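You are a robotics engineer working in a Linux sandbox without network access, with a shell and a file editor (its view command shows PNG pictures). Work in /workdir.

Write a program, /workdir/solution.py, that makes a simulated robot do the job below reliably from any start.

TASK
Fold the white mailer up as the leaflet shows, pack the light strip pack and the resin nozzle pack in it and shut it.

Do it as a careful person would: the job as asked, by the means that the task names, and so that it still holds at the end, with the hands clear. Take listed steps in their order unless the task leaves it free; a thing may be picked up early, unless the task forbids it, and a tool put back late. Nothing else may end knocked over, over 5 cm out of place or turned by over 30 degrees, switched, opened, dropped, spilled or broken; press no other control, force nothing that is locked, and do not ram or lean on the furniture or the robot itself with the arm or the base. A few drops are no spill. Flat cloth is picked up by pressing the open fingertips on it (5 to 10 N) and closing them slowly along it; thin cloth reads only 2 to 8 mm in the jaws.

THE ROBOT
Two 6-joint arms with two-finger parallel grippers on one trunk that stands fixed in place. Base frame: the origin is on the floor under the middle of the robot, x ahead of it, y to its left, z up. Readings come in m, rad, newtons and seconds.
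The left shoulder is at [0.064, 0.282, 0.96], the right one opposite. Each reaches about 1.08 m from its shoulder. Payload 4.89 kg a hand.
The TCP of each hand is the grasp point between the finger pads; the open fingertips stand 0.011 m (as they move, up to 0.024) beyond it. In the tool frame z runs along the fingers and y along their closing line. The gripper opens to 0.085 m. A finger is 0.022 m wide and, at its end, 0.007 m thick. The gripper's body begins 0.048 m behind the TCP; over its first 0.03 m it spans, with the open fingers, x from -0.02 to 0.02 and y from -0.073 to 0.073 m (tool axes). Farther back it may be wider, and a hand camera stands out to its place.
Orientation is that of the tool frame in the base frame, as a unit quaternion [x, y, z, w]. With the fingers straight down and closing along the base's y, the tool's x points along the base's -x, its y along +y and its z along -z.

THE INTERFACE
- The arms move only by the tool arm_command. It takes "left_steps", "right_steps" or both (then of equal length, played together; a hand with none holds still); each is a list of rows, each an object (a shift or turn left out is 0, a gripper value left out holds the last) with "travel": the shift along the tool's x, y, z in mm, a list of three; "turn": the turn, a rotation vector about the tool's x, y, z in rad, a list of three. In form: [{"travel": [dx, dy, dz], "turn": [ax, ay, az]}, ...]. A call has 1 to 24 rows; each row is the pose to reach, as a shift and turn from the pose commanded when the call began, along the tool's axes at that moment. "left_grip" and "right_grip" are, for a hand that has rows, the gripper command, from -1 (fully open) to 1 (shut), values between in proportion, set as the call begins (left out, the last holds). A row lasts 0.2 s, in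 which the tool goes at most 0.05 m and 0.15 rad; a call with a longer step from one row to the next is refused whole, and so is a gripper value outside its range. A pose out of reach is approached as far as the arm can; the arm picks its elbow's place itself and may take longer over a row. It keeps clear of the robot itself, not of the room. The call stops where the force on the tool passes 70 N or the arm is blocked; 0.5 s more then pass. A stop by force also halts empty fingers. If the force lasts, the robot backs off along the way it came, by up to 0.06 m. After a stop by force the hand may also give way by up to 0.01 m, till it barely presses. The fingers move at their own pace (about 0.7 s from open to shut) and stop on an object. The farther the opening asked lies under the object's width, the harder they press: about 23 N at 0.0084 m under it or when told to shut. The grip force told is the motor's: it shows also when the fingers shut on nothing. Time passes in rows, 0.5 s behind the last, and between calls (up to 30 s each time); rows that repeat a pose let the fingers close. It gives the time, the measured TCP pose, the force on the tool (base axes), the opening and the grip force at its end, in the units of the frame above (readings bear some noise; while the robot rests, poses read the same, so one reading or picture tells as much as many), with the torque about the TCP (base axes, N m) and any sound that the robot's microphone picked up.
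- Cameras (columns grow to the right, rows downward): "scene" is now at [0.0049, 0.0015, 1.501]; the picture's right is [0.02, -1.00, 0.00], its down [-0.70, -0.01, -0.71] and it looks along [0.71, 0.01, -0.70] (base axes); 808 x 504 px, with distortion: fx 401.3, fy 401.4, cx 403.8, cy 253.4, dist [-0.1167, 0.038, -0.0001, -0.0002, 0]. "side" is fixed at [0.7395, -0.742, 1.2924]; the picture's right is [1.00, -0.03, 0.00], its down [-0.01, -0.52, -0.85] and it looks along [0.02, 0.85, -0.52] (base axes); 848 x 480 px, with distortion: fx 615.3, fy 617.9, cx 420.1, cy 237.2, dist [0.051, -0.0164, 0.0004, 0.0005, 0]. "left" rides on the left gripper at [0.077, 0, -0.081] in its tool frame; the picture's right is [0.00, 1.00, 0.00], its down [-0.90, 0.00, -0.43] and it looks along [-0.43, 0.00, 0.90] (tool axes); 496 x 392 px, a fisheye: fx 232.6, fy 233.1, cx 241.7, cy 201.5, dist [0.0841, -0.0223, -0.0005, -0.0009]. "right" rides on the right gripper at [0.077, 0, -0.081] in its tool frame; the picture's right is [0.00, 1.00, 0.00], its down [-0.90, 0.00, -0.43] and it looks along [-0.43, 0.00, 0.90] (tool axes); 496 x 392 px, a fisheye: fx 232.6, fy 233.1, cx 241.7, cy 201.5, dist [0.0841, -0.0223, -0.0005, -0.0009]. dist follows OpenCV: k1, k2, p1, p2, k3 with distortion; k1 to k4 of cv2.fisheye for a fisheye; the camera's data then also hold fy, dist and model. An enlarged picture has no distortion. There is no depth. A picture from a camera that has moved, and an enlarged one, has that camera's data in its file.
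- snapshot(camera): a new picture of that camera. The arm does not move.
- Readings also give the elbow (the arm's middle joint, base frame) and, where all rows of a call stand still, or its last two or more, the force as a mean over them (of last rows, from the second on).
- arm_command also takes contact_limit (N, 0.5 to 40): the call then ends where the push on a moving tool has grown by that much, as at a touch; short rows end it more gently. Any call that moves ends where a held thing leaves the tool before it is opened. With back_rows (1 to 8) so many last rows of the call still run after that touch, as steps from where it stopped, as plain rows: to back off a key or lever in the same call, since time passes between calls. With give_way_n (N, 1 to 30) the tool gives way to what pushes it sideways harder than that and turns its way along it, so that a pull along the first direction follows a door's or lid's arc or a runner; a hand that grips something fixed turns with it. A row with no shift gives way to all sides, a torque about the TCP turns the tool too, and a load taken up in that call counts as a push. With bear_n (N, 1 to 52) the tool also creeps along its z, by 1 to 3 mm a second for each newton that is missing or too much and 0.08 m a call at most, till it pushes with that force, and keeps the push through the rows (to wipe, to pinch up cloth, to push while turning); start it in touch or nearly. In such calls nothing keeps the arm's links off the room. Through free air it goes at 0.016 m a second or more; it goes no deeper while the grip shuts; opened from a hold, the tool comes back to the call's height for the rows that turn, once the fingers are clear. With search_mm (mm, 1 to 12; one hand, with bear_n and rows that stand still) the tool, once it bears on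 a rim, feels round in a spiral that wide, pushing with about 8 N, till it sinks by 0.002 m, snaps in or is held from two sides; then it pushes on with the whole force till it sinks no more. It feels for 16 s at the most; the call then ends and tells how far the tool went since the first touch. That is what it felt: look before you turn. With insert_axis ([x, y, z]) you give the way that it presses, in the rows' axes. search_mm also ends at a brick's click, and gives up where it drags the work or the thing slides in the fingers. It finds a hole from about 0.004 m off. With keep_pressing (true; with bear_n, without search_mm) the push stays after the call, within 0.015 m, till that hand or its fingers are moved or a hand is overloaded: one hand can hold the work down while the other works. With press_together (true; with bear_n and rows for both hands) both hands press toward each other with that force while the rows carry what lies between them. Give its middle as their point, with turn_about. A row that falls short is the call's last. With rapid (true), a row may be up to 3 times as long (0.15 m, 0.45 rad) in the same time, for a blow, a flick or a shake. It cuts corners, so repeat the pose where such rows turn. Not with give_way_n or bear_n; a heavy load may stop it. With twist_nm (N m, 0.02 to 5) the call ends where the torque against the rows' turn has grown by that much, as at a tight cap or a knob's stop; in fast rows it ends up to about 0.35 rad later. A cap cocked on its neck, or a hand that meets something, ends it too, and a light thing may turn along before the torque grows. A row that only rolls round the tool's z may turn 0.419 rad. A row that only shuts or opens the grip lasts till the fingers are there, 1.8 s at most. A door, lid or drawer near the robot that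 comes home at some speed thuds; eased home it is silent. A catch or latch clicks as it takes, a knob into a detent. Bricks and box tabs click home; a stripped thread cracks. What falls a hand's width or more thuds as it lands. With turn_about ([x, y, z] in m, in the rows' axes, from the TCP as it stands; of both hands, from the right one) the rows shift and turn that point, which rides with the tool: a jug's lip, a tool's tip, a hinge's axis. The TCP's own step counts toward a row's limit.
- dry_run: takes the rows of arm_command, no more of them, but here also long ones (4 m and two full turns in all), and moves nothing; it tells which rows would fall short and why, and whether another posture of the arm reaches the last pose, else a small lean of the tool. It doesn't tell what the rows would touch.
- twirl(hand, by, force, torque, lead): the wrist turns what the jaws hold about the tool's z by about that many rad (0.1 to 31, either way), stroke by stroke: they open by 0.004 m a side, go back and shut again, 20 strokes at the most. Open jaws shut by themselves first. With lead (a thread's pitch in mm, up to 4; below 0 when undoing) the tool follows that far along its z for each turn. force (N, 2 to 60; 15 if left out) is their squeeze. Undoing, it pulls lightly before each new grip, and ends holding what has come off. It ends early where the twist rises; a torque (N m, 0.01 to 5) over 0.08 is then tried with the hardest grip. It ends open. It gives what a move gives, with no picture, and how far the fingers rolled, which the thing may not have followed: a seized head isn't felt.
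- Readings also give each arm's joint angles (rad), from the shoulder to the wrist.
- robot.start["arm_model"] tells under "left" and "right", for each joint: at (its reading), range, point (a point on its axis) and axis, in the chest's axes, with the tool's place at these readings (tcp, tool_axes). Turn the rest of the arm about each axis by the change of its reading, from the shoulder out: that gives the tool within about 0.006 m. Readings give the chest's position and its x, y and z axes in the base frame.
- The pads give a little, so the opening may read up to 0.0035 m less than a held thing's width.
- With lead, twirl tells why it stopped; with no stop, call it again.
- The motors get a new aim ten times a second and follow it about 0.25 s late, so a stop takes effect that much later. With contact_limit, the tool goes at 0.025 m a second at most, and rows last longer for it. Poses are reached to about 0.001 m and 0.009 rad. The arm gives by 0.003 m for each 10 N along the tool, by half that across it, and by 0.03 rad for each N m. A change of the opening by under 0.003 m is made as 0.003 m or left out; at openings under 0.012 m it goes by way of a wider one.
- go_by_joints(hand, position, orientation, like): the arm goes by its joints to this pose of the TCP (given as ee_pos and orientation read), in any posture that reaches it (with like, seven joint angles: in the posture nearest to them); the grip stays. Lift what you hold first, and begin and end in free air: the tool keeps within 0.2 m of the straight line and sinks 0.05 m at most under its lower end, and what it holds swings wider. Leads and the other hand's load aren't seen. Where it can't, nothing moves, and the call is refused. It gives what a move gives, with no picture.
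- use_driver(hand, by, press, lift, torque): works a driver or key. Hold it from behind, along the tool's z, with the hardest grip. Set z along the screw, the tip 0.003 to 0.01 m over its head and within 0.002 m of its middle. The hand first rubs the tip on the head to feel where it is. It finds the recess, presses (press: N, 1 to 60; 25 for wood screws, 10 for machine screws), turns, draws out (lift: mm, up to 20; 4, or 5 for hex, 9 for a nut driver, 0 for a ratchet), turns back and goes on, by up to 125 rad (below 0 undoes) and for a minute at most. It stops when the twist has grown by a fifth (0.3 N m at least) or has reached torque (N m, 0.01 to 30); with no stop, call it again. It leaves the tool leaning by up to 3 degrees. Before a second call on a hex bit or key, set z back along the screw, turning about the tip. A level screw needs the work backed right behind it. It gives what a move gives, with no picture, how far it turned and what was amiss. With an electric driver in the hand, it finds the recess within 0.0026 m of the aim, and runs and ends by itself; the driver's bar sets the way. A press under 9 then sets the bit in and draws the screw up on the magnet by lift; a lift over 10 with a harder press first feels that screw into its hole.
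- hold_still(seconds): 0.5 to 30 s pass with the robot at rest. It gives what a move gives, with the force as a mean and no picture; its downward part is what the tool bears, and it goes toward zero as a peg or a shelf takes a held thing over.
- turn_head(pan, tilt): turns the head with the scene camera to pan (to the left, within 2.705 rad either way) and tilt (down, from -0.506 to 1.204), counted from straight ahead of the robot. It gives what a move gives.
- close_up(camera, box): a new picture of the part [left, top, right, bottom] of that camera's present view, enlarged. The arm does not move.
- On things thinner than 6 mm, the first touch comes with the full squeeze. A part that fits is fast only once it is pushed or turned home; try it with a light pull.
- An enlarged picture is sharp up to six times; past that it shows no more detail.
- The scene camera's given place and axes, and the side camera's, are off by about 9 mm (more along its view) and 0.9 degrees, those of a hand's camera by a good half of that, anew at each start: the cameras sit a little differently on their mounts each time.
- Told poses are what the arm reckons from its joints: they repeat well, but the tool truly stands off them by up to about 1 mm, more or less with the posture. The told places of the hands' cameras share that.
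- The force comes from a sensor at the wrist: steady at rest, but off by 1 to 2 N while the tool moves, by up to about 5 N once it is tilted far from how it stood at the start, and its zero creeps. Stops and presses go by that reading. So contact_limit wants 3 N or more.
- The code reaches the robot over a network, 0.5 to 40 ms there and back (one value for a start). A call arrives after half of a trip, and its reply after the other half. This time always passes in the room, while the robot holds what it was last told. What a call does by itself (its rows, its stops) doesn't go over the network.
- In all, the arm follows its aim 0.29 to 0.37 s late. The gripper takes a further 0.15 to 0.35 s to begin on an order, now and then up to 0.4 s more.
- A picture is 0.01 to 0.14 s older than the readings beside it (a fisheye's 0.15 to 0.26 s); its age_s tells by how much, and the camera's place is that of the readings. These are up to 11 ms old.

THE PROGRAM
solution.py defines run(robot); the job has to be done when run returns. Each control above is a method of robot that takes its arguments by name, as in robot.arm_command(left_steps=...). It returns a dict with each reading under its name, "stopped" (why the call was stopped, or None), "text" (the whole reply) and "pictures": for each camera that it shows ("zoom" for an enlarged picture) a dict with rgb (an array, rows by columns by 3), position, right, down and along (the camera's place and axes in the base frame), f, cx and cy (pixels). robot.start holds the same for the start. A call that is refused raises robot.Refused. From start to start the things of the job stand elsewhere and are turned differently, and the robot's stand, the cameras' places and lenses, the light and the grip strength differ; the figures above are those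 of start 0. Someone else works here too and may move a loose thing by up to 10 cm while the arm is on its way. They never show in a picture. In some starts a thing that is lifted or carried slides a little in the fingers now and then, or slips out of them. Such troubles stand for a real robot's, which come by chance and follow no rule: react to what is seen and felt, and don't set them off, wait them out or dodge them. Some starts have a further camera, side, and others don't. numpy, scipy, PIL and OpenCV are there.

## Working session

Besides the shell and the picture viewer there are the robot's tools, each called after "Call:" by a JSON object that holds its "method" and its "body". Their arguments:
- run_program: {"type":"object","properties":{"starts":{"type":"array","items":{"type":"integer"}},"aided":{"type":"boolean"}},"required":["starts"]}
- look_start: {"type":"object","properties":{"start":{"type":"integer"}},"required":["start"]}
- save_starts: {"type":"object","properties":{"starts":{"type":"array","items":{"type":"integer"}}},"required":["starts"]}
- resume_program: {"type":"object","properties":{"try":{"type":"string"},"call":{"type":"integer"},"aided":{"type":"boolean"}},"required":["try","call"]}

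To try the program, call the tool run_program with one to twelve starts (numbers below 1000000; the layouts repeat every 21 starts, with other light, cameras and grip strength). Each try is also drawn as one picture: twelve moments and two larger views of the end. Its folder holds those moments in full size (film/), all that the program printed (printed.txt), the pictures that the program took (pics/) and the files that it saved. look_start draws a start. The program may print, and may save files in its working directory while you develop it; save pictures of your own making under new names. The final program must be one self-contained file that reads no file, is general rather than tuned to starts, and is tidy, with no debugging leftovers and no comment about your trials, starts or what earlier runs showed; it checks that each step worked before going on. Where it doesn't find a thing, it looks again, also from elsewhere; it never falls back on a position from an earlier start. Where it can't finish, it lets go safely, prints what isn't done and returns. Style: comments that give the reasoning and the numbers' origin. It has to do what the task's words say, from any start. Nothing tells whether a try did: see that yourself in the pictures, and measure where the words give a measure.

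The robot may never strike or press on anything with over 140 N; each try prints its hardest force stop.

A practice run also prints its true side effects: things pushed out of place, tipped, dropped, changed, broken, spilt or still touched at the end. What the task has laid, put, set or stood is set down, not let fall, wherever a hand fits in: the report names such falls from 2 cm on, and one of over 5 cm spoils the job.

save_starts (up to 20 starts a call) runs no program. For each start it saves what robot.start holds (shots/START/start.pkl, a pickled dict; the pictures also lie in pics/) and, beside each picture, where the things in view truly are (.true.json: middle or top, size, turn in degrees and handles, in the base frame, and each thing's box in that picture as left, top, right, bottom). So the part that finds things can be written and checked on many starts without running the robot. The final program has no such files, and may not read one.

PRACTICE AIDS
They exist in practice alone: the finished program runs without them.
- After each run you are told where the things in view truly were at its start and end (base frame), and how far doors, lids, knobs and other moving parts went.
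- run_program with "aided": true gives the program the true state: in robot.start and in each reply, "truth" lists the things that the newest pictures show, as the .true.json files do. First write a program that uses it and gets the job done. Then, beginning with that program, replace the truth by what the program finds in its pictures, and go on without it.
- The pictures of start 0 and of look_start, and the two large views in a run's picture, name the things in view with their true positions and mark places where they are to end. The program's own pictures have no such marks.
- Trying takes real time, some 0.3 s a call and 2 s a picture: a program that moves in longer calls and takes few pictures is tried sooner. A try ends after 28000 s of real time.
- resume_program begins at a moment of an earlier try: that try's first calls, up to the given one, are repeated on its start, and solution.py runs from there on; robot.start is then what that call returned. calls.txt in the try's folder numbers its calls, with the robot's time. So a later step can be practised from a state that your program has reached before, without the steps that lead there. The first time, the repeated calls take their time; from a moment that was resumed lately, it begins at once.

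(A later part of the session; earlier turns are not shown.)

View /workdir/runs/001_start0/pics/001_zoom.png

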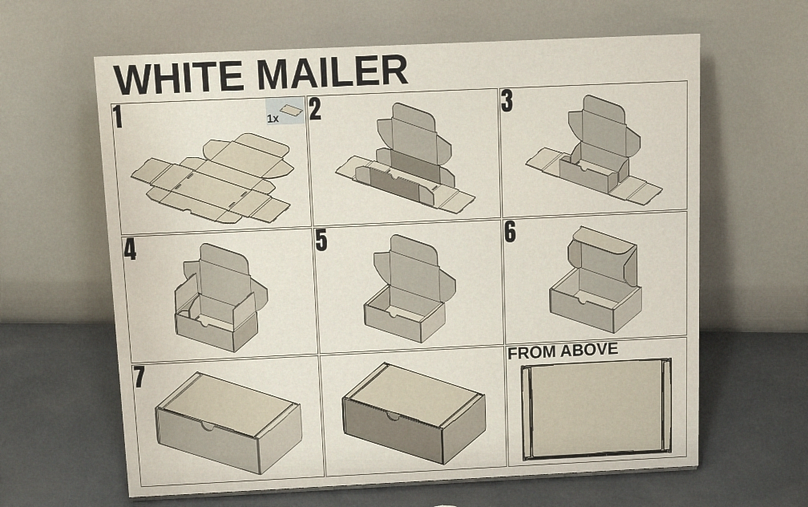

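View /workdir/runs/001_start0/pics/006_zoom.png

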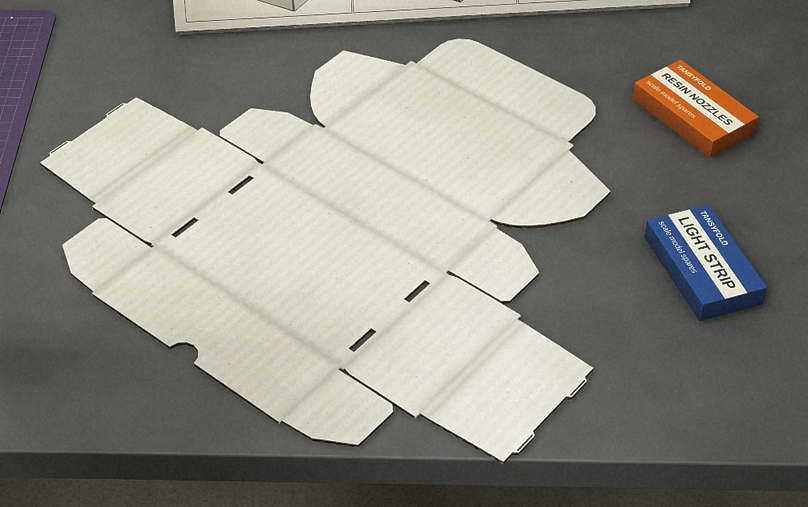

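View /workdir/runs/001_start0/pics/007_zoom.png

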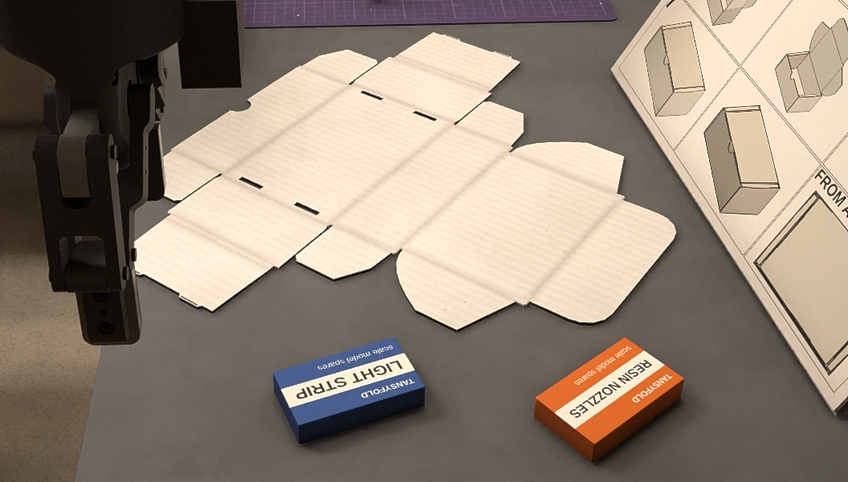

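View /workdir/runs/001_start0/film.png

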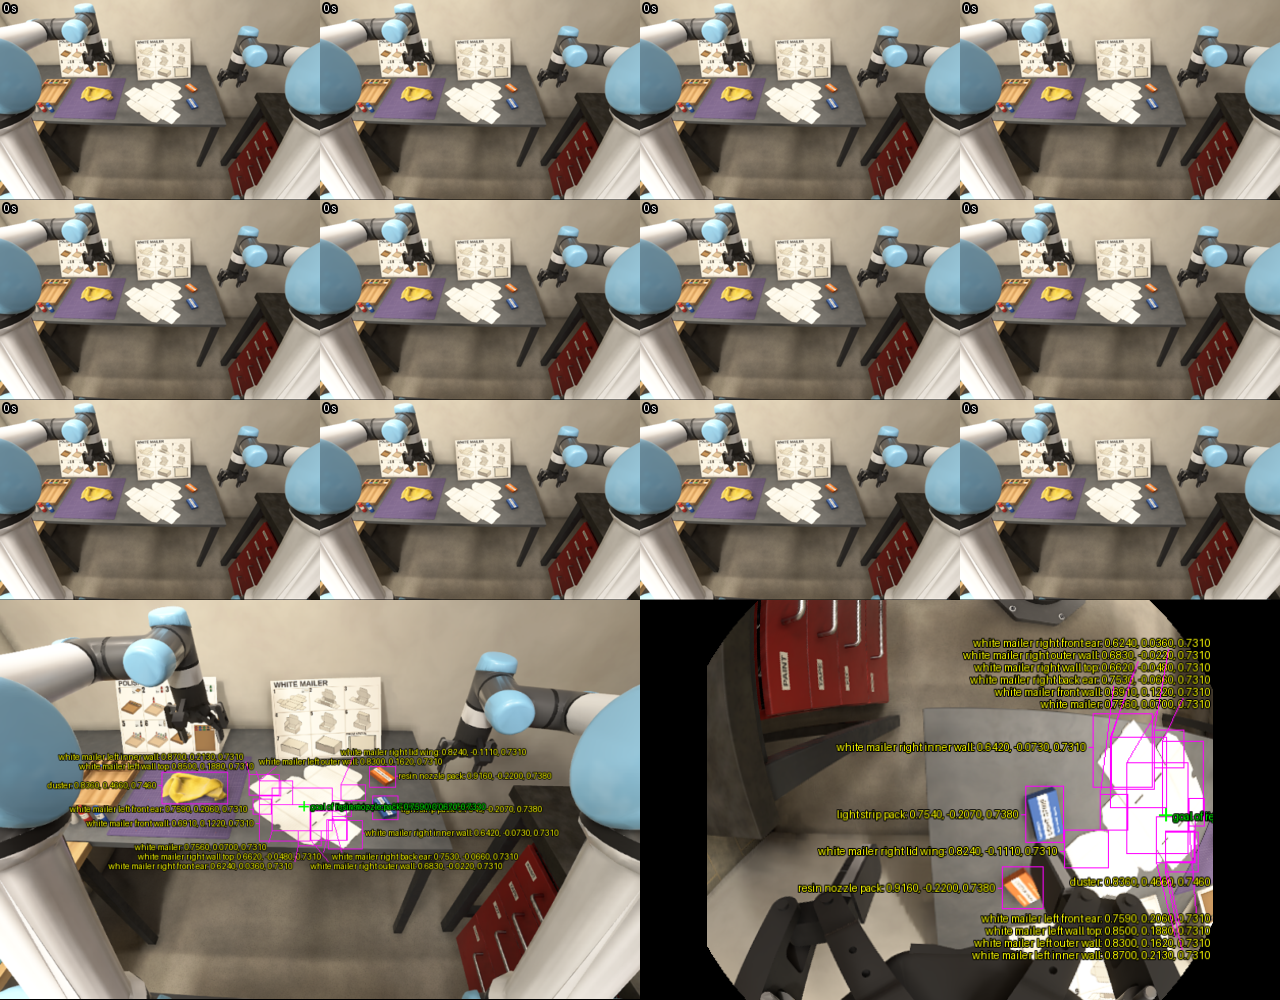

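```bash
cd /workdir && cat > /tmp/m.py <<'EOF'
import cv2, numpy as np, json, glob, pickle
ims=[cv2.imread(f'runs/001_start0/pics/00{i}_zoom.png') for i in (2,3,4,5)]
ims=[cv2.resize(i,(808,507)) for i in ims]
cv2.imwrite('pics/leaf.png',np.vstack([np.hstack(ims[:2]),np.hstack(ims[2:])]))
for g,rng in enumerate([range(0,6),range(6,12),range(12,20)]):
    ims=[]
    for s in rng:
        im=cv2.imread(f'shots/{s}/pics/000_scene.png')
        im=cv2.resize(im,(808,504))
        cv2.putText(im,str(s),(10,30),0,1,(0,0,255),2)
        ims.append(im)
    cv2.imwrite(f'pics/starts{g}.png',np.vstack([np.hstack(ims[i:i+2]) for i in range(0,len(ims),2)]))
for s in range(20):
    st=pickle.load(open(f'shots/{s}/start.pkl','rb'))
    T={}
    for f in glob.glob(f'shots/{s}/pics/*.true.json'):
        d=json.load(open(f))
        if isinstance(d,dict): d=d.get('things',d)
        for t in d: T[t['name']]=t
    print(s, list(st['pictures']), st['chest position'], st['head pan, tilt'], st['left_ee_pos'], st['right_ee_pos'])
    for n,t in T.items():
        if 'moves' not in t: print('    ',n,t.get('centre',t.get('top')),t.get('size'),t.get('yaw'))
EOF
python3 /tmp/m.py; cat shots/0/pics/000_scene.true.json | head -c 1500
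```

```text
0 ['scene', 'right', 'left', 'side'] [0.0, -0.0001, 0.96] [0.017, 0.775] [0.6843, 0.3066, 1.0524] [0.6585, -0.358, 0.9795]
     white mailer [0.756, 0.07, 0.731] [0.176, 0.108, 0.003] -129.0
     light strip pack [0.754, -0.207, 0.738] [0.084, 0.048, 0.017] -160.0
     white mailer inside [0.759, 0.067, 0.733] [0.132, 0.081] -129.0
     resin nozzle pack [0.916, -0.22, 0.738] [0.084, 0.048, 0.017] -143.0
     duster [0.836, 0.466, 0.746] None None
1 ['scene', 'right', 'left', 'side'] [0.0, -0.0, 0.9599] [-0.286, 0.74] [0.5498, 0.1088, 1.0588] [0.599, -0.4209, 1.0007]
     white mailer [0.734, -0.133, 0.731] [0.176, 0.108, 0.003] -78.0
     light strip pack [0.812, -0.469, 0.738] [0.084, 0.048, 0.017] 142.0
     white mailer inside [0.738, -0.132, 0.733] [0.132, 0.081] -78.0
     resin nozzle pack [0.942, -0.374, 0.738] [0.084, 0.048, 0.017] -49.0
2 ['scene', 'right', 'left', 'side'] [-0.0, -0.0001, 0.9599] [-0.25, 0.777] [0.6622, 0.146, 1.0183] [0.5576, -0.3211, 1.0124]
     white mailer [0.776, -0.029, 0.731] [0.176, 0.108, 0.003] -122.0
     light strip pack [0.639, -0.374, 0.738] [0.084, 0.048, 0.017] -86.0
     white mailer inside [0.779, -0.031, 0.733] [0.132, 0.081] -122.0
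     resin nozzle pack [0.87, -0.323, 0.738] [0.084, 0.048, 0.017] 178.0
3 ['scene', 'right', 'left', 'side'] [0.0, -0.0001, 0.96] [-0.19, 0.744] [0.5411, 0.1464, 1.0251] [0.4973, -0.4081, 0.9963]
     white mailer [0.764, -0.078, 0.731] [0.176, 0.108, 0.003] -68.0
     light strip pack [0.959, -0.217, 0.738] [0.084, 0.048, 0.017] -127.0
     white mailer inside [0.767, -0.076, 0.733] [0.132, 0.081] -68.0
     resin nozzle pack [0.935, -0.358, 0.738] [0.084, 0.048, 0.017] 127.0
     water bottle [0.41, -0.75, 0.976] [0.06, 0.06, 0.158] -180.0
4 ['scene', 'right', 'left', 'side'] [0.0001, -0.0001, 0.9602] [-0.124, 0.747] [0.5946, 0.1241, 0.9761] [0.6376, -0.4577, 1.0408]
     white mailer [0.755, -0.038, 0.731] [0.176, 0.108, 0.003] -114.0
     light strip pack [0.83, -0.29, 0.738] [0.084, 0.048, 0.017] -50.0
     white mailer inside [0.759, -0.039, 0.733] [0.132, 0.081] -114.0
     resin nozzle pack [0.96, -0.273, 0.738] [0.084, 0.048, 0.017] 54.0
     water bottle [0.36, -0.7, 0.976] [0.06, 0.06, 0.158] 180.0
5 ['scene', 'right', 'left', 'side'] [0.0002, 0.0001, 0.9599] [-0.063, 0.801] [0.5867, 0.1713, 0.985] [0.5103, -0.3632, 1.0654]
     white mailer [0.755, 0.022, 0.731] [0.176, 0.108, 0.003] -100.0
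     light strip pack [0.656, -0.266, 0.738] [0.084, 0.048, 0.017] 21.0
     white mailer inside [0.759, 0.021, 0.733] [0.132, 0.081] -100.0
     resin nozzle pack [0.849, -0.305, 0.738] [0.084, 0.048, 0.017] -70.0
     water bottle cap [0.36, -0.7, 1.051] [0.03, 0.03, 0.016] 180.0
     water bottle [0.36, -0.7, 0.976] [0.06, 0.06, 0.158] -180.0
6 ['scene', 'right', 'left', 'side'] [0.0001, 0.0001, 0.9601] [-0.178, 0.754] [0.6421, 0.0769, 1.0069] [0.5182, -0.3458, 1.0528]
     white mailer [0.749, -0.057, 0.731] [0.176, 0.108, 0.003] -85.0
     light strip pack [0.735, -0.316, 0.738] [0.084, 0.048, 0.017] -42.0
     white mailer inside [0.753, -0.056, 0.733] [0.132, 0.081] -85.0
     resin nozzle pack [0.893, -0.248, 0.738] [0.084, 0.048, 0.017] -79.0
     water bottle cap [0.36, -0.7, 1.051] [0.03, 0.03, 0.016] 180.0
     water bottle [0.36, -0.7, 0.976] [0.06, 0.06, 0.158] -180.0
7 ['scene', 'right', 'left', 'side'] [0.0, 0.0001, 0.96] [-0.211, 0.775] [0.5467, 0.1245, 1.0155] [0.5587, -0.3617, 0.9656]
     white mailer [0.8, -0.012, 0.731] [0.176, 0.108, 0.003] 42.0
     light strip pack [0.811, -0.276, 0.738] [0.084, 0.048, 0.017] 71.0
     white mailer inside [0.798, -0.009, 0.733] [0.132, 0.081] 42.0
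     resin nozzle pack [0.986, -0.298, 0.738] [0.084, 0.048, 0.017] 64.0
     white paint jar cap [0.48, -0.71, 0.707] [0.031, 0.031, 0.019] -105.0
8 ['scene', 'right', 'left', 'side'] [0.0, 0.0001, 0.96] [-0.068, 0.784] [0.6315, 0.1798, 0.9836] [0.6673, -0.3196, 0.9872]
     white mailer [0.821, 0.107, 0.732] [0.176, 0.108, 0.003] 67.0
     light strip pack [0.869, -0.229, 0.738] [0.084, 0.048, 0.017] 62.0
     white mailer inside [0.817, 0.109, 0.734] [0.132, 0.081] 67.0
     resin nozzle pack [0.707, -0.334, 0.738] [0.084, 0.048, 0.017] -102.0
9 ['scene', 'right', 'left', 'side'] [0.0, -0.0001, 0.96] [0.059, 0.806] [0.6235, 0.2335, 1.0442] [0.7066, -0.2909, 1.02]
     white mailer [0.765, 0.146, 0.733] [0.176, 0.108, 0.003] -25.0
     light strip pack [0.693, -0.212, 0.738] [0.084, 0.048, 0.017] -21.0
     white mailer inside [0.767, 0.149, 0.735] [0.132, 0.081] -25.0
     resin nozzle pack [0.712, -0.092, 0.738] [0.084, 0.048, 0.017] -15.0
10 ['scene', 'right', 'left', 'side'] [-0.0, 0.0001, 0.96] [-0.117, 0.764] [0.6167, 0.2013, 1.0145] [0.4657, -0.7424, 1.0336]
     white mailer [0.736, 0.091, 0.731] [0.176, 0.108, 0.003] -92.0
     light strip pack [0.675, -0.221, 0.738] [0.084, 0.048, 0.017] 55.0
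     white mailer inside [0.74, 0.091, 0.733] [0.132, 0.081] -92.0
     resin nozzle pack [0.89, -0.333, 0.738] [0.084, 0.048, 0.017] 32.0
     water bottle cap [0.36, -0.7, 1.051] [0.03, 0.03, 0.016] 180.0
     water bottle [0.36, -0.7, 0.976] [0.06, 0.06, 0.158] 180.0
     rinsing glass [0.36, -0.84, 0.938] [0.068, 0.066, 0.08] 180.0
11 ['scene', 'right', 'left', 'side'] [0.0, 0.0001, 0.96] [-0.04, 0.744] [0.684, 0.2163, 0.9992] [0.6738, -0.3677, 1.0249]
     white mailer [0.86, 0.031, 0.731] [0.176, 0.108, 0.003] 114.0
     light strip pack [0.78, -0.272, 0.738] [0.084, 0.048, 0.017] 107.0
     white mailer inside [0.856, 0.03, 0.733] [0.132, 0.081] 114.0
     resin nozzle pack [0.993, -0.312, 0.738] [0.084, 0.048, 0.017] 27.0
12 ['scene', 'right', 'left', 'side'] [-0.0, 0.0002, 0.9599] [-0.117, 0.768] [0.549, 0.1126, 1.0616] [0.687, -0.3675, 1.0387]
     white mailer [0.75, 0.025, 0.731] [0.176, 0.108, 0.003] -122.0
     light strip pack [0.703, -0.235, 0.738] [0.084, 0.048, 0.017] -23.0
     white mailer inside [0.753, 0.023, 0.733] [0.132, 0.081] -122.0
     resin nozzle pack [0.916, -0.33, 0.738] [0.084, 0.048, 0.017] 77.0
13 ['scene', 'right', 'left', 'side'] [0.0, 0.0002, 0.96] [-0.122, 0.775] [0.5906, 0.2222, 0.9638] [0.5438, -0.2545, 0.9906]
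     white mailer [0.785, -0.01, 0.731] [0.176, 0.108, 0.003] 9.0
     light strip pack [0.705, -0.226, 0.738] [0.084, 0.048, 0.017] 163.0
     white mailer inside [0.785, -0.006, 0.733] [0.132, 0.081] 9.0
     resin nozzle pack [0.882, -0.208, 0.738] [0.084, 0.048, 0.017] -29.0
14 ['scene', 'right', 'left', 'side'] [-0.0001, -0.0002, 0.9601] [-0.138, 0.747] [0.5433, 0.1389, 1.0705] [0.615, -0.4227, 1.0466]
     white mailer [0.788, -0.057, 0.731] [0.176, 0.108, 0.003] 22.0
     light strip pack [0.859, -0.238, 0.738] [0.084, 0.048, 0.017] -141.0
     white mailer inside [0.787, -0.053, 0.733] [0.132, 0.081] 22.0
     resin nozzle pack [0.98, -0.256, 0.738] [0.084, 0.048, 0.017] 90.0
     water bottle cap [0.41, -0.75, 1.051] [0.03, 0.03, 0.016] 180.0
     water bottle [0.41, -0.75, 0.976] [0.06, 0.06, 0.158] -180.0
15 ['scene', 'right', 'left', 'side'] [0.0001, 0.0, 0.9599] [-0.288, 0.775] [0.5927, 0.1104, 1.0202] [0.5715, -0.3583, 1.0064]
     white mailer [0.712, -0.062, 0.731] [0.176, 0.108, 0.003] -89.0
     light strip pack [0.804, -0.348, 0.738] [0.084, 0.048, 0.017] -162.0
     white mailer inside [0.716, -0.062, 0.733] [0.132, 0.081] -89.0
     resin nozzle pack [0.934, -0.288, 0.738] [0.084, 0.048, 0.017] 143.0
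16 ['scene', 'right', 'left', 'side'] [-0.0, -0.0002, 0.9598] [-0.188, 0.785] [0.6631, 0.2353, 0.9728] [0.5767, -0.3423, 1.002]
     white mailer [0.758, 0.005, 0.731] [0.176, 0.108, 0.003] -81.0
     light strip pack [0.686, -0.293, 0.738] [0.084, 0.048, 0.017] 96.0
     white mailer inside [0.762, 0.006, 0.733] [0.132, 0.081] -81.0
     resin nozzle pack [0.797, -0.3, 0.738] [0.084, 0.048, 0.017] -63.0
     duster [0.836, 0.466, 0.746] None None
17 ['scene', 'right', 'left', 'side'] [-0.0001, -0.0001, 0.9599] [-0.105, 0.789] [0.5386, 0.1548, 1.0697] [0.6837, -0.3506, 1.0671]
     white mailer [0.707, 0.073, 0.732] [0.176, 0.108, 0.003] -97.0
     light strip pack [0.676, -0.297, 0.738] [0.084, 0.048, 0.017] 178.0
     white mailer inside [0.711, 0.072, 0.733] [0.132, 0.081] -97.0
     resin nozzle pack [0.865, -0.172, 0.738] [0.084, 0.048, 0.017] 127.0
18 ['scene', 'right', 'left', 'side'] [-0.0002, -0.0, 0.9602] [-0.07, 0.787] [0.5497, 0.1089, 1.0471] [0.6686, -0.4264, 1.0461]
     white mailer [0.736, -0.046, 0.731] [0.176, 0.108, 0.003] -88.0
     light strip pack [0.85, -0.219, 0.738] [0.084, 0.048, 0.017] 156.0
     white mailer inside [0.74, -0.046, 0.733] [0.132, 0.081] -88.0
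     resin nozzle pack [0.882, -0.322, 0.738] [0.084, 0.048, 0.017] 66.0
19 ['scene', 'right', 'left', 'side'] [0.0001, -0.0001, 0.9601] [-0.283, 0.75] [0.5603, 0.0291, 1.0437] [0.4994, -0.3826, 1.003]
     white mailer [0.713, -0.119, 0.731] [0.176, 0.108, 0.003] -95.0
     light strip pack [0.823, -0.401, 0.738] [0.084, 0.048, 0.017] -132.0
     white mailer inside [0.717, -0.119, 0.733] [0.132, 0.081] -95.0
     resin nozzle pack [0.955, -0.394, 0.738] [0.084, 0.048, 0.017] -32.0
{"time_s": 0.0, "things": [{"name": "white mailer", "centre": [0.756, 0.07, 0.731], "size": [0.176, 0.108, 0.003], "yaw": -129.0, "tilt": 0, "foot_top_z": [0.73, 0.733], "box": [343, 237, 419, 291]}, {"name": "light strip pack", "centre": [0.754, -0.207, 0.738], "size": [0.084, 0.048, 0.017], "yaw": -160.0, "tilt": 0, "foot_top_z": [0.73, 0.747], "box": [470, 247, 502, 277]}, {"name": "white mailer inside", "top": [0.759, 0.067, 0.733], "size": [0.132, 0.081], "yaw": -129.0}, {"name": "resin nozzle pack", "centre": [0.916, -0.22, 0.738], "size": [0.084, 0.048, 0.017], "yaw": -143.0, "tilt": 0, "foot_top_z": [0.73, 0.747], "box": [466, 210, 499, 236]}, {"name": "white mailer left front ear", "centre": [0.759, 0.206, 0.731], "handles": [[0.774, 0.218, 0.731]], "moves": "turns", "axis": [0.78, -0.62, 0.0], "pivot": [0.743, 0.189, 0.731], "now": -0.0, "shut_open": [90.0, 0.0], "box": [319, 251, 342, 270]}, {"name": "white mailer front wall", "centre": [0.691, 0.122, 0.731], "moves": "turns", "axis": [0.62, 0.78, 0.0], "pivot": [0.714, 0.104, 0.731], "now": 0.0, "shut_open": [90.0, 0.0], "box": [327, 258, 391, 304]}, {"name": "white mailer right inner wall", "centre": [0.642, -0.073, 0.731], "handles": [[0.629, -0.09, 0.731]], "moves": "turns", "axis": [-0.78, 0.62, 0.0], "pivot": [0.66, -0.051, 0.731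], "now": 0.0, "shut_open": [90.0, 0.0], "box": [414, 278, 457, 314]}, {"name": "duster", "centre": [0.836, 0.466, 0.746], "corners": [[0.773, 0.348, 0.744], [0.84, 0.351, 0.754], [0.
```

View /workdir/pics/leaf.png

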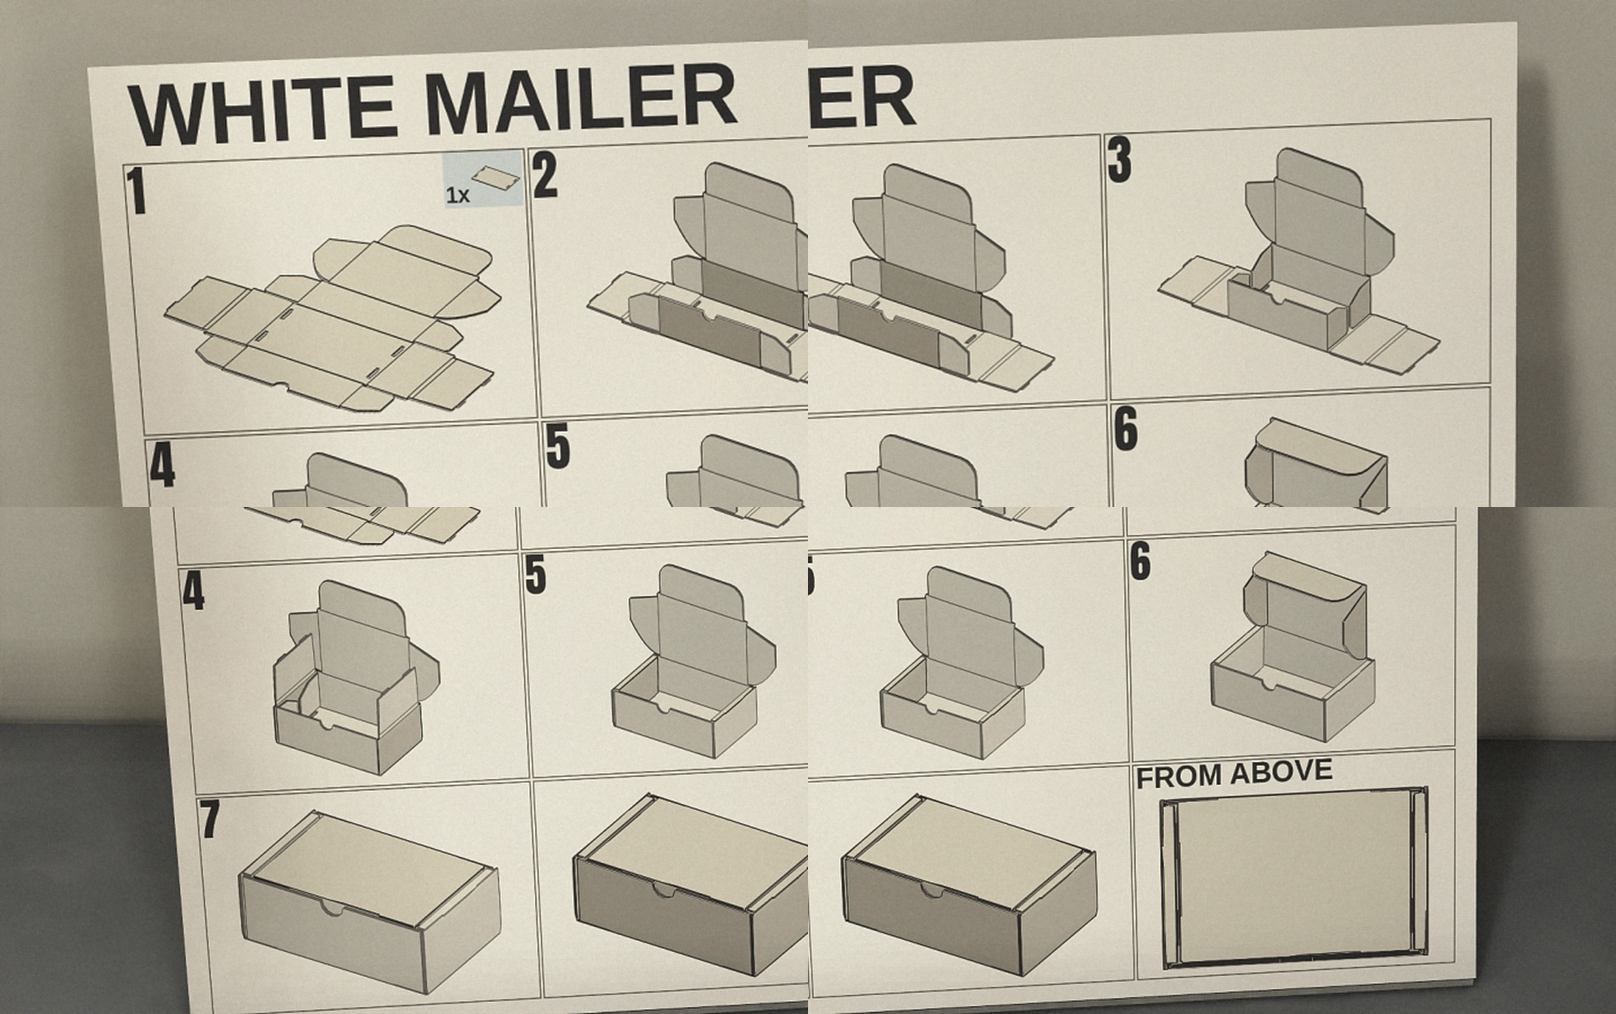

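View /workdir/pics/starts0.png

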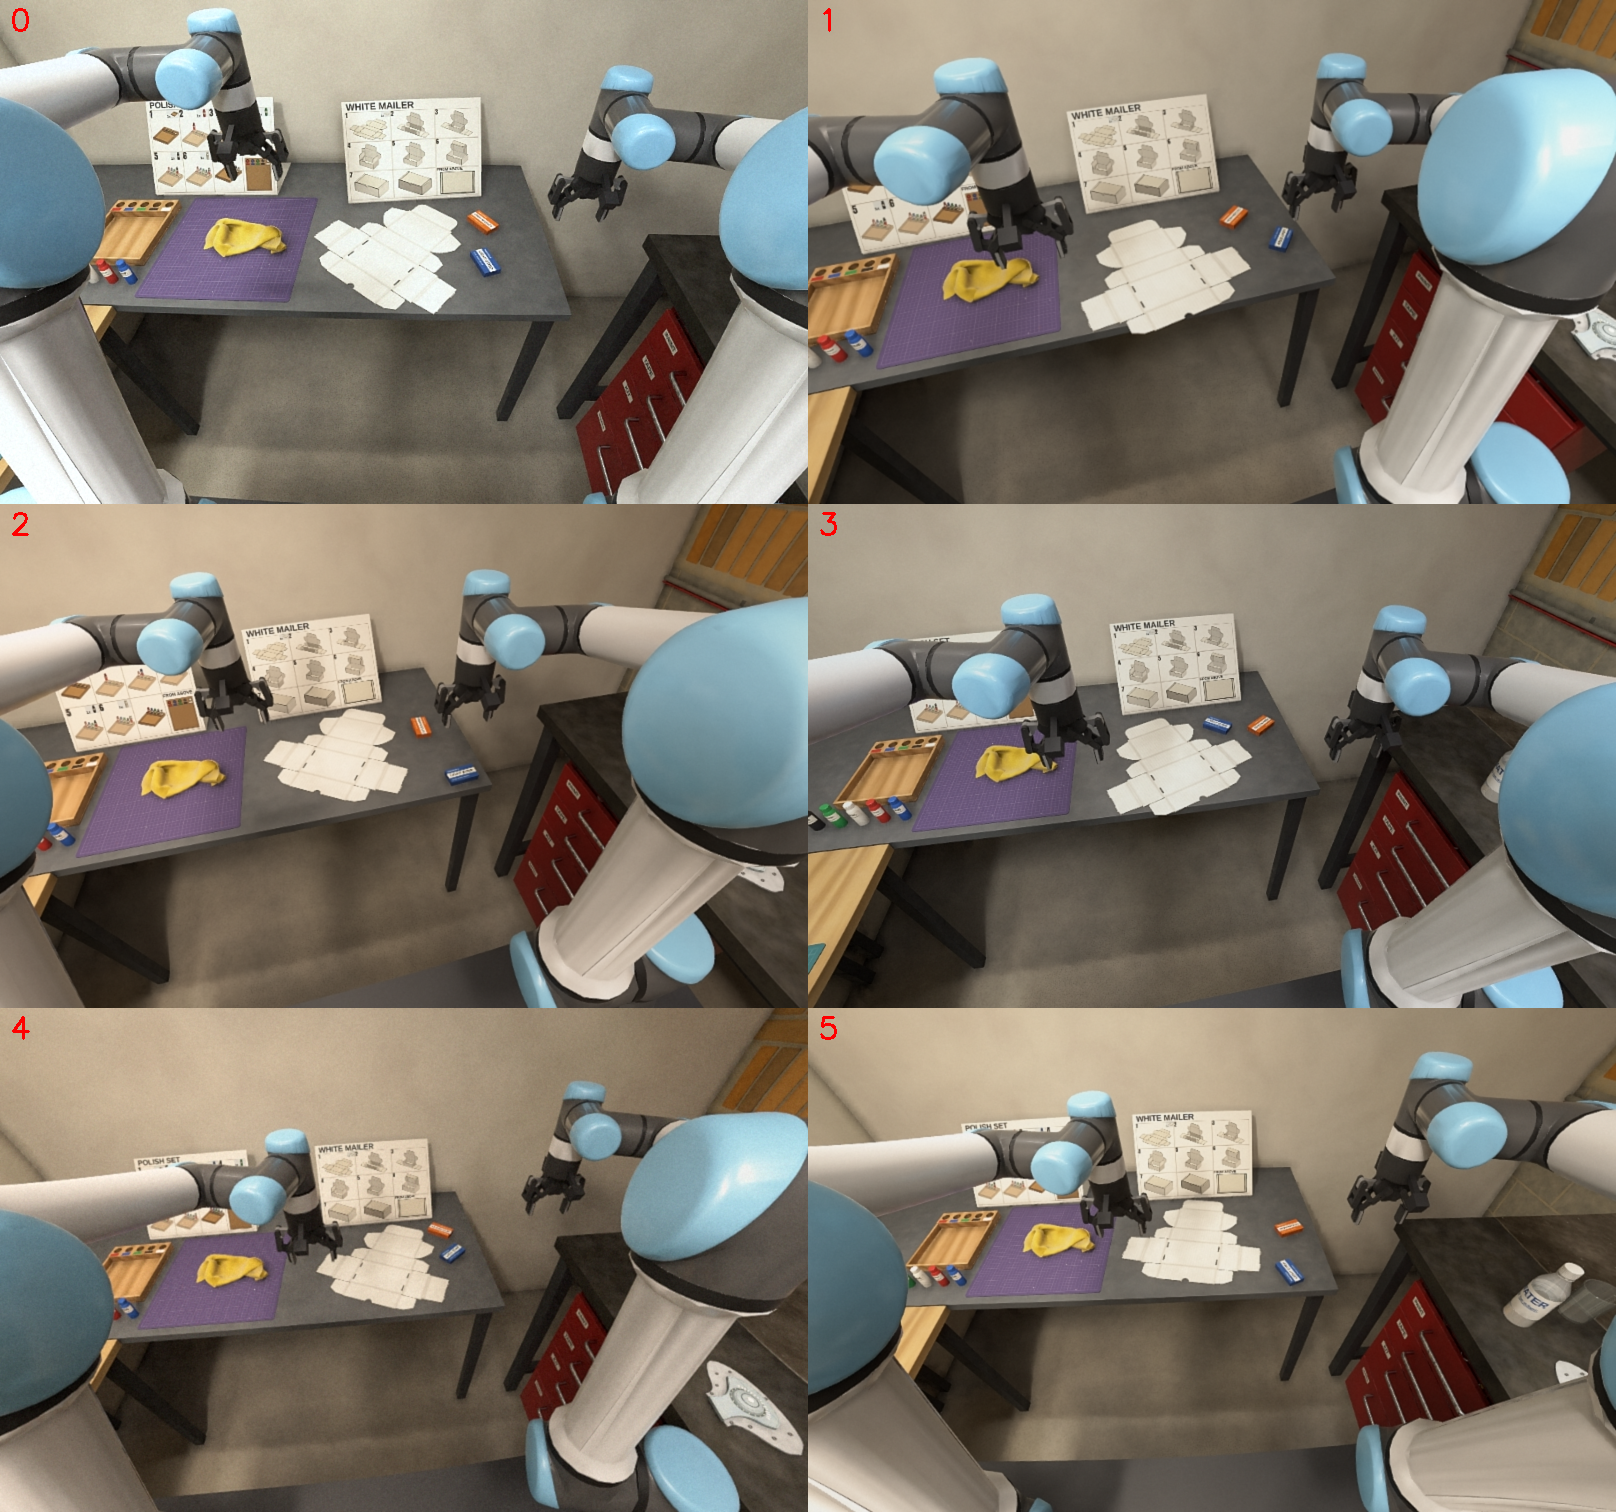

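```bash
cd /workdir && cat > /tmp/m2.py <<'EOF'
import cv2, numpy as np, json, glob, pickle
def proj(c,P):
    P=np.asarray(P,float)-c['position']
    X=np.stack([P@c['right'],P@c['down'],P@c['along']],-1)
    x=X[...,0]/X[...,2];y=X[...,1]/X[...,2]
    d=c['dist'];r2=x*x+y*y;k=1+d[0]*r2+d[1]*r2*r2
    return c['cx']+c['f']*x*k,c['cy']+c['fy']*y*k
ims=[]
for s in range(20):
    st=pickle.load(open(f'shots/{s}/start.pkl','rb'))
    c=st['pictures']['scene']
    xs=np.arange(1.2,0.5,-0.002);ys=np.arange(0.45,-0.55,-0.0025)
    ys=np.arange(0.35,-0.55,-0.002)
    Y,X=np.meshgrid(ys,xs)
    u,v=proj(c,np.stack([X,Y,0*X+0.731],-1))
    im=cv2.remap(c['rgb'],u.astype('f4'),v.astype('f4'),1)[...,::-1].copy()
    cv2.putText(im,str(s),(10,30),0,1,(0,0,255),2)
    ims.append(im)
cv2.imwrite('pics/tops.png',np.vstack([np.hstack(ims[i:i+4]) for i in range(0,20,4)]))
EOF
python3 /tmp/m2.py
```

```text
(no output)
```

View /workdir/pics/tops.png

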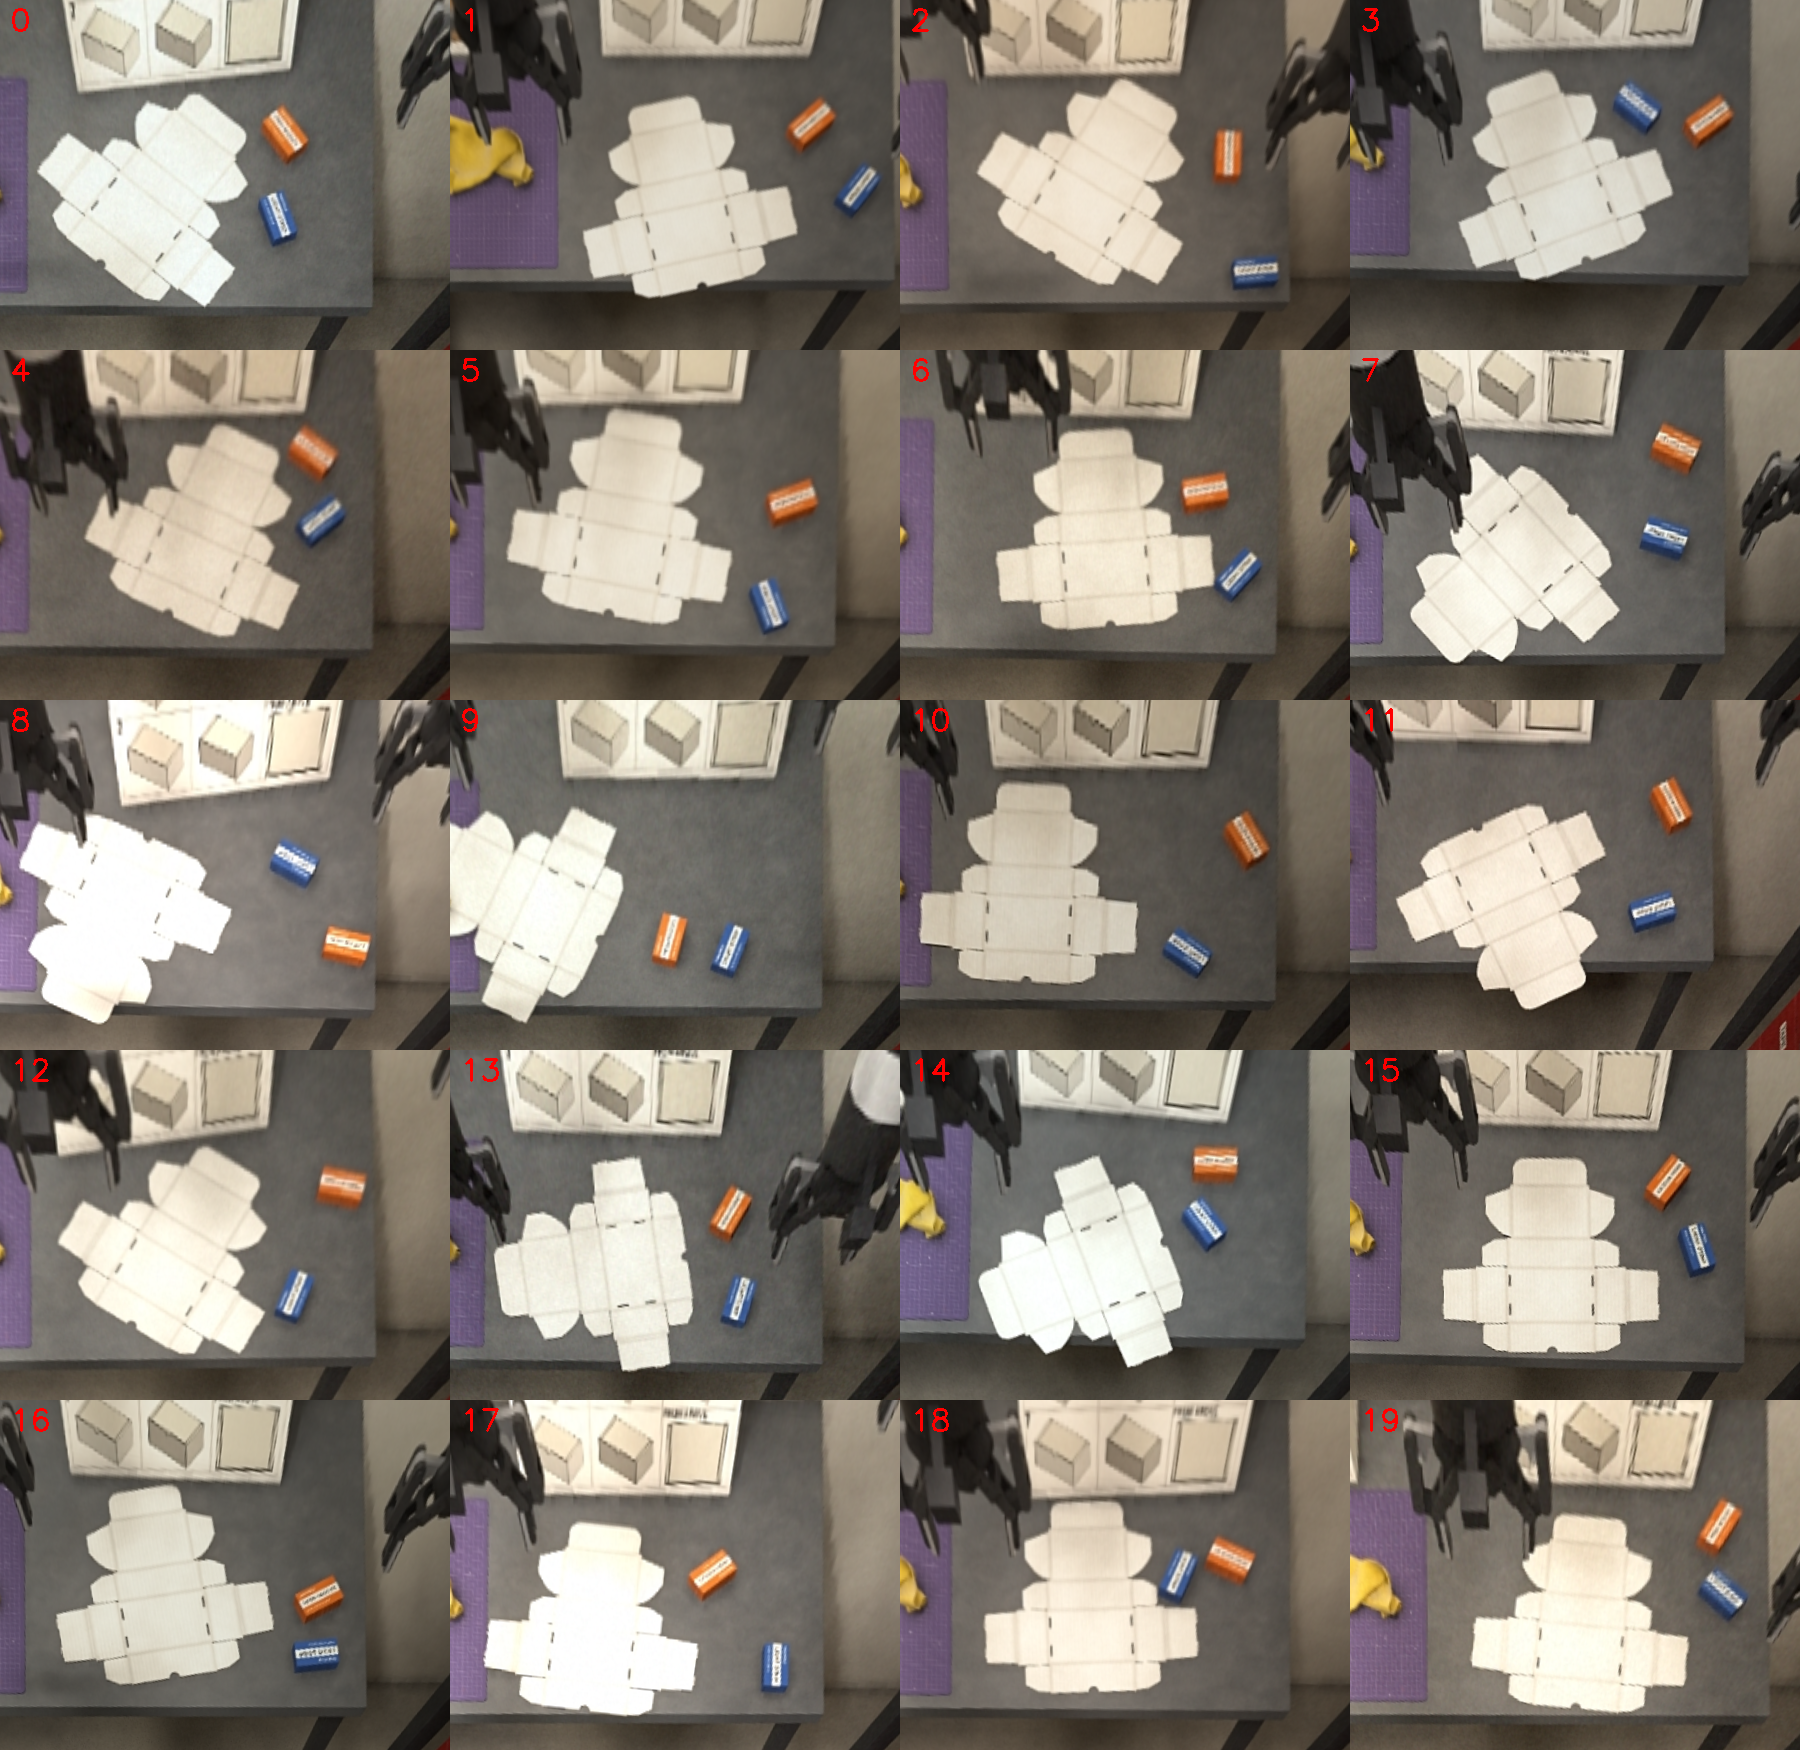

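```bash
cd /workdir && cat > /tmp/m3.py <<'EOF'
import cv2, numpy as np, json, glob, pickle, collections
D=collections.defaultdict(list)
for s in range(20):
    T={}
    for f in glob.glob(f'shots/{s}/pics/*.true.json'):
        for t in json.load(open(f))['things']: T[t['name']]=t
    m=T['white mailer'];c=np.array(m['centre']);a=np.radians(m['yaw'])
    # refine yaw from parts
    R=np.array([[np.cos(a),np.sin(a),0],[-np.sin(a),np.cos(a),0],[0,0,1]])
    for n,t in T.items():
        if 'moves' in t and n.startswith('white mailer'):
            h=t.get('handles',[c])[0]
            D[n].append(np.r_[R@(t['centre']-c)*1000,R@(t['pivot']-c)*1000,R@np.array(t['axis']),R@(h-c)*1000,t['shut_open']])
np.set_printoptions(precision=1,suppress=True,linewidth=200)
for n in sorted(D): print(n.ljust(32),len(D[n]),np.mean(D[n],0))
EOF
python3 /tmp/m3.py; python3 -c "
import numpy, scipy, cv2, PIL; print(numpy.__version__, scipy.__version__, cv2.__version__)
import importlib
for m in ['matplotlib','numba','sympy']:
    try: importlib.import_module(m); print(m,'ok')
    except Exception as e: print(m,'no')
"; which gcc g++ cc
```

```text
white mailer back wall           17 [ 0.  83.7  0.1 -0.1 53.9  0.   1.   0.   0.   0.   0.   0.  90.   0. ]
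white mailer front wall          17 [ -0.1 -83.2  -0.1  -0.1 -54.1  -0.1  -1.   -0.    0.    0.    0.    0.   90.    0. ]
white mailer left back ear       18 [-108.6   82.1    0.1  -84.9   84.3    0.1   -0.     1.     0.  -127.    78.3    0.1   90.     0. ]
white mailer left front ear      18 [-108.7  -82.1    0.   -84.8  -84.2    0.    -0.     1.     0.  -126.9  -78.3    0.    90.     0. ]
white mailer left inner wall     18 [-183.2   -0.1    0.2 -154.1    0.     0.2   -0.     1.     0.  -204.4   -0.2    0.2   90.     0. ]
white mailer left lid wing       8 [ -98.7  165.9    0.6  -77.1  163.9    0.6   -0.     1.     0.  -119.3  176.7    0.8   90.     0. ]
white mailer left outer wall     19 [-118.     0.1    0.1  -88.3   -0.     0.1   -0.     1.     0.     0.     0.     0.    90.     0. ]
white mailer left wall top       19 [-151.     0.1    0.1 -147.1    0.1    0.1   -0.     1.     0.     0.     0.     0.    90.     0. ]
white mailer lid                 6 [  0.2 165.6   1.    0.1 113.2   0.5   1.   -0.    0.    0.    0.    0.   90.    0. ]
white mailer right back ear      12 [108.3  82.4   0.2  84.7  84.5   0.2   0.   -1.   -0.  126.8  78.6   0.1  90.    0. ]
white mailer right front ear     15 [108.7 -82.    0.1  84.9 -84.    0.    0.   -1.    0.  126.9 -78.1   0.1  90.    0. ]
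white mailer right inner wall    11 [183.1   0.4   0.  154.    0.6   0.    0.   -1.    0.  204.3   0.8   0.   90.    0. ]
white mailer right lid wing      7 [ 98.6 166.1   0.1  77.1 163.7   0.1   0.   -1.    0.  118.9 177.1   0.3  90.    0. ]
white mailer right outer wall    14 [117.8   0.2   0.   88.3   0.2   0.    0.   -1.   -0.    0.    0.    0.   90.    0. ]
white mailer right wall top      13 [150.8   0.5   0.1 147.1   0.3   0.1   0.   -1.    0.    0.    0.    0.   90.    0. ]
white mailer tuck flap           6 [  0.1 243.8   1.5  -0.  217.5   1.3   1.   -0.    0.    0.2 261.9   1.7  90.    0. ]
2.3.5 1.16.1 4.12.0
matplotlib no
numba no
sympy nowhich: no gcc in (/usr/local/sbin:/usr/local/bin:/usr/sbin:/usr/bin:/sbin:/bin)
which: no g++ in (/usr/local/sbin:/usr/local/bin:/usr/sbin:/usr/bin:/sbin:/bin)
which: no cc in (/usr/local/sbin:/usr/local/bin:/usr/sbin:/usr/bin:/sbin:/bin)
```

```bash
cd /workdir && mkdir -p dev && cat > dev/camlib.py <<'EOF'
import numpy as np, json, cv2
def loadpic(path):
    c=json.load(open(path+'.json'))
    c={k:(np.array(v) if isinstance(v,list) else v) for k,v in c.items()}
    c['rgb']=cv2.imread(path+'.png')[...,::-1].copy()
    return c
def proj(c,P):
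    P=np.asarray(P,float)-c['position']
    X,Y,Z=P@c['right'],P@c['down'],P@c['along']
    fy=c.get('fy',c['f']); d=c.get('dist')
    if c.get('model')=='fisheye':
        r=np.hypot(X,Y)+1e-12; th=np.arctan2(r,Z); t2=th*th
        k=th*(1+d[0]*t2+d[1]*t2**2+d[2]*t2**3+d[3]*t2**4)/r
        return np.stack([c['cx']+c['f']*X*k,c['cy']+fy*Y*k],-1)
    x,y=X/Z,Y/Z
    if d is not None:
        r2=x*x+y*y;k=1+d[0]*r2+d[1]*r2*r2
        x,y=x*k+2*d[2]*x*y+d[3]*(r2+2*x*x),y*k+d[2]*(r2+2*y*y)+2*d[3]*x*y
    return np.stack([c['cx']+c['f']*x,c['cy']+fy*y],-1)
EOF
cat > /tmp/m4.py <<'EOF'
import sys; sys.path.insert(0,'dev')
from camlib import *
c=loadpic('runs/001_start0/pics/006_zoom')
a=np.radians(-128.6);o=np.array([0.756,0.07,0.7325])
us=np.arange(-240,240,0.33);vs=np.arange(300,-140,-0.33)
U,V=np.meshgrid(us,vs)
P=o+(U[...,None]*np.array([np.cos(a),np.sin(a),0])+V[...,None]*np.array([-np.sin(a),np.cos(a),0]))/1000
p=proj(c,P).astype('f4')
im=cv2.remap(c['rgb'],p[...,0],p[...,1],cv2.INTER_CUBIC)[...,::-1].copy()
cv2.imwrite('pics/rect.png',im)
EOF
python3 /tmp/m4.py
```

```text
(no output)
```

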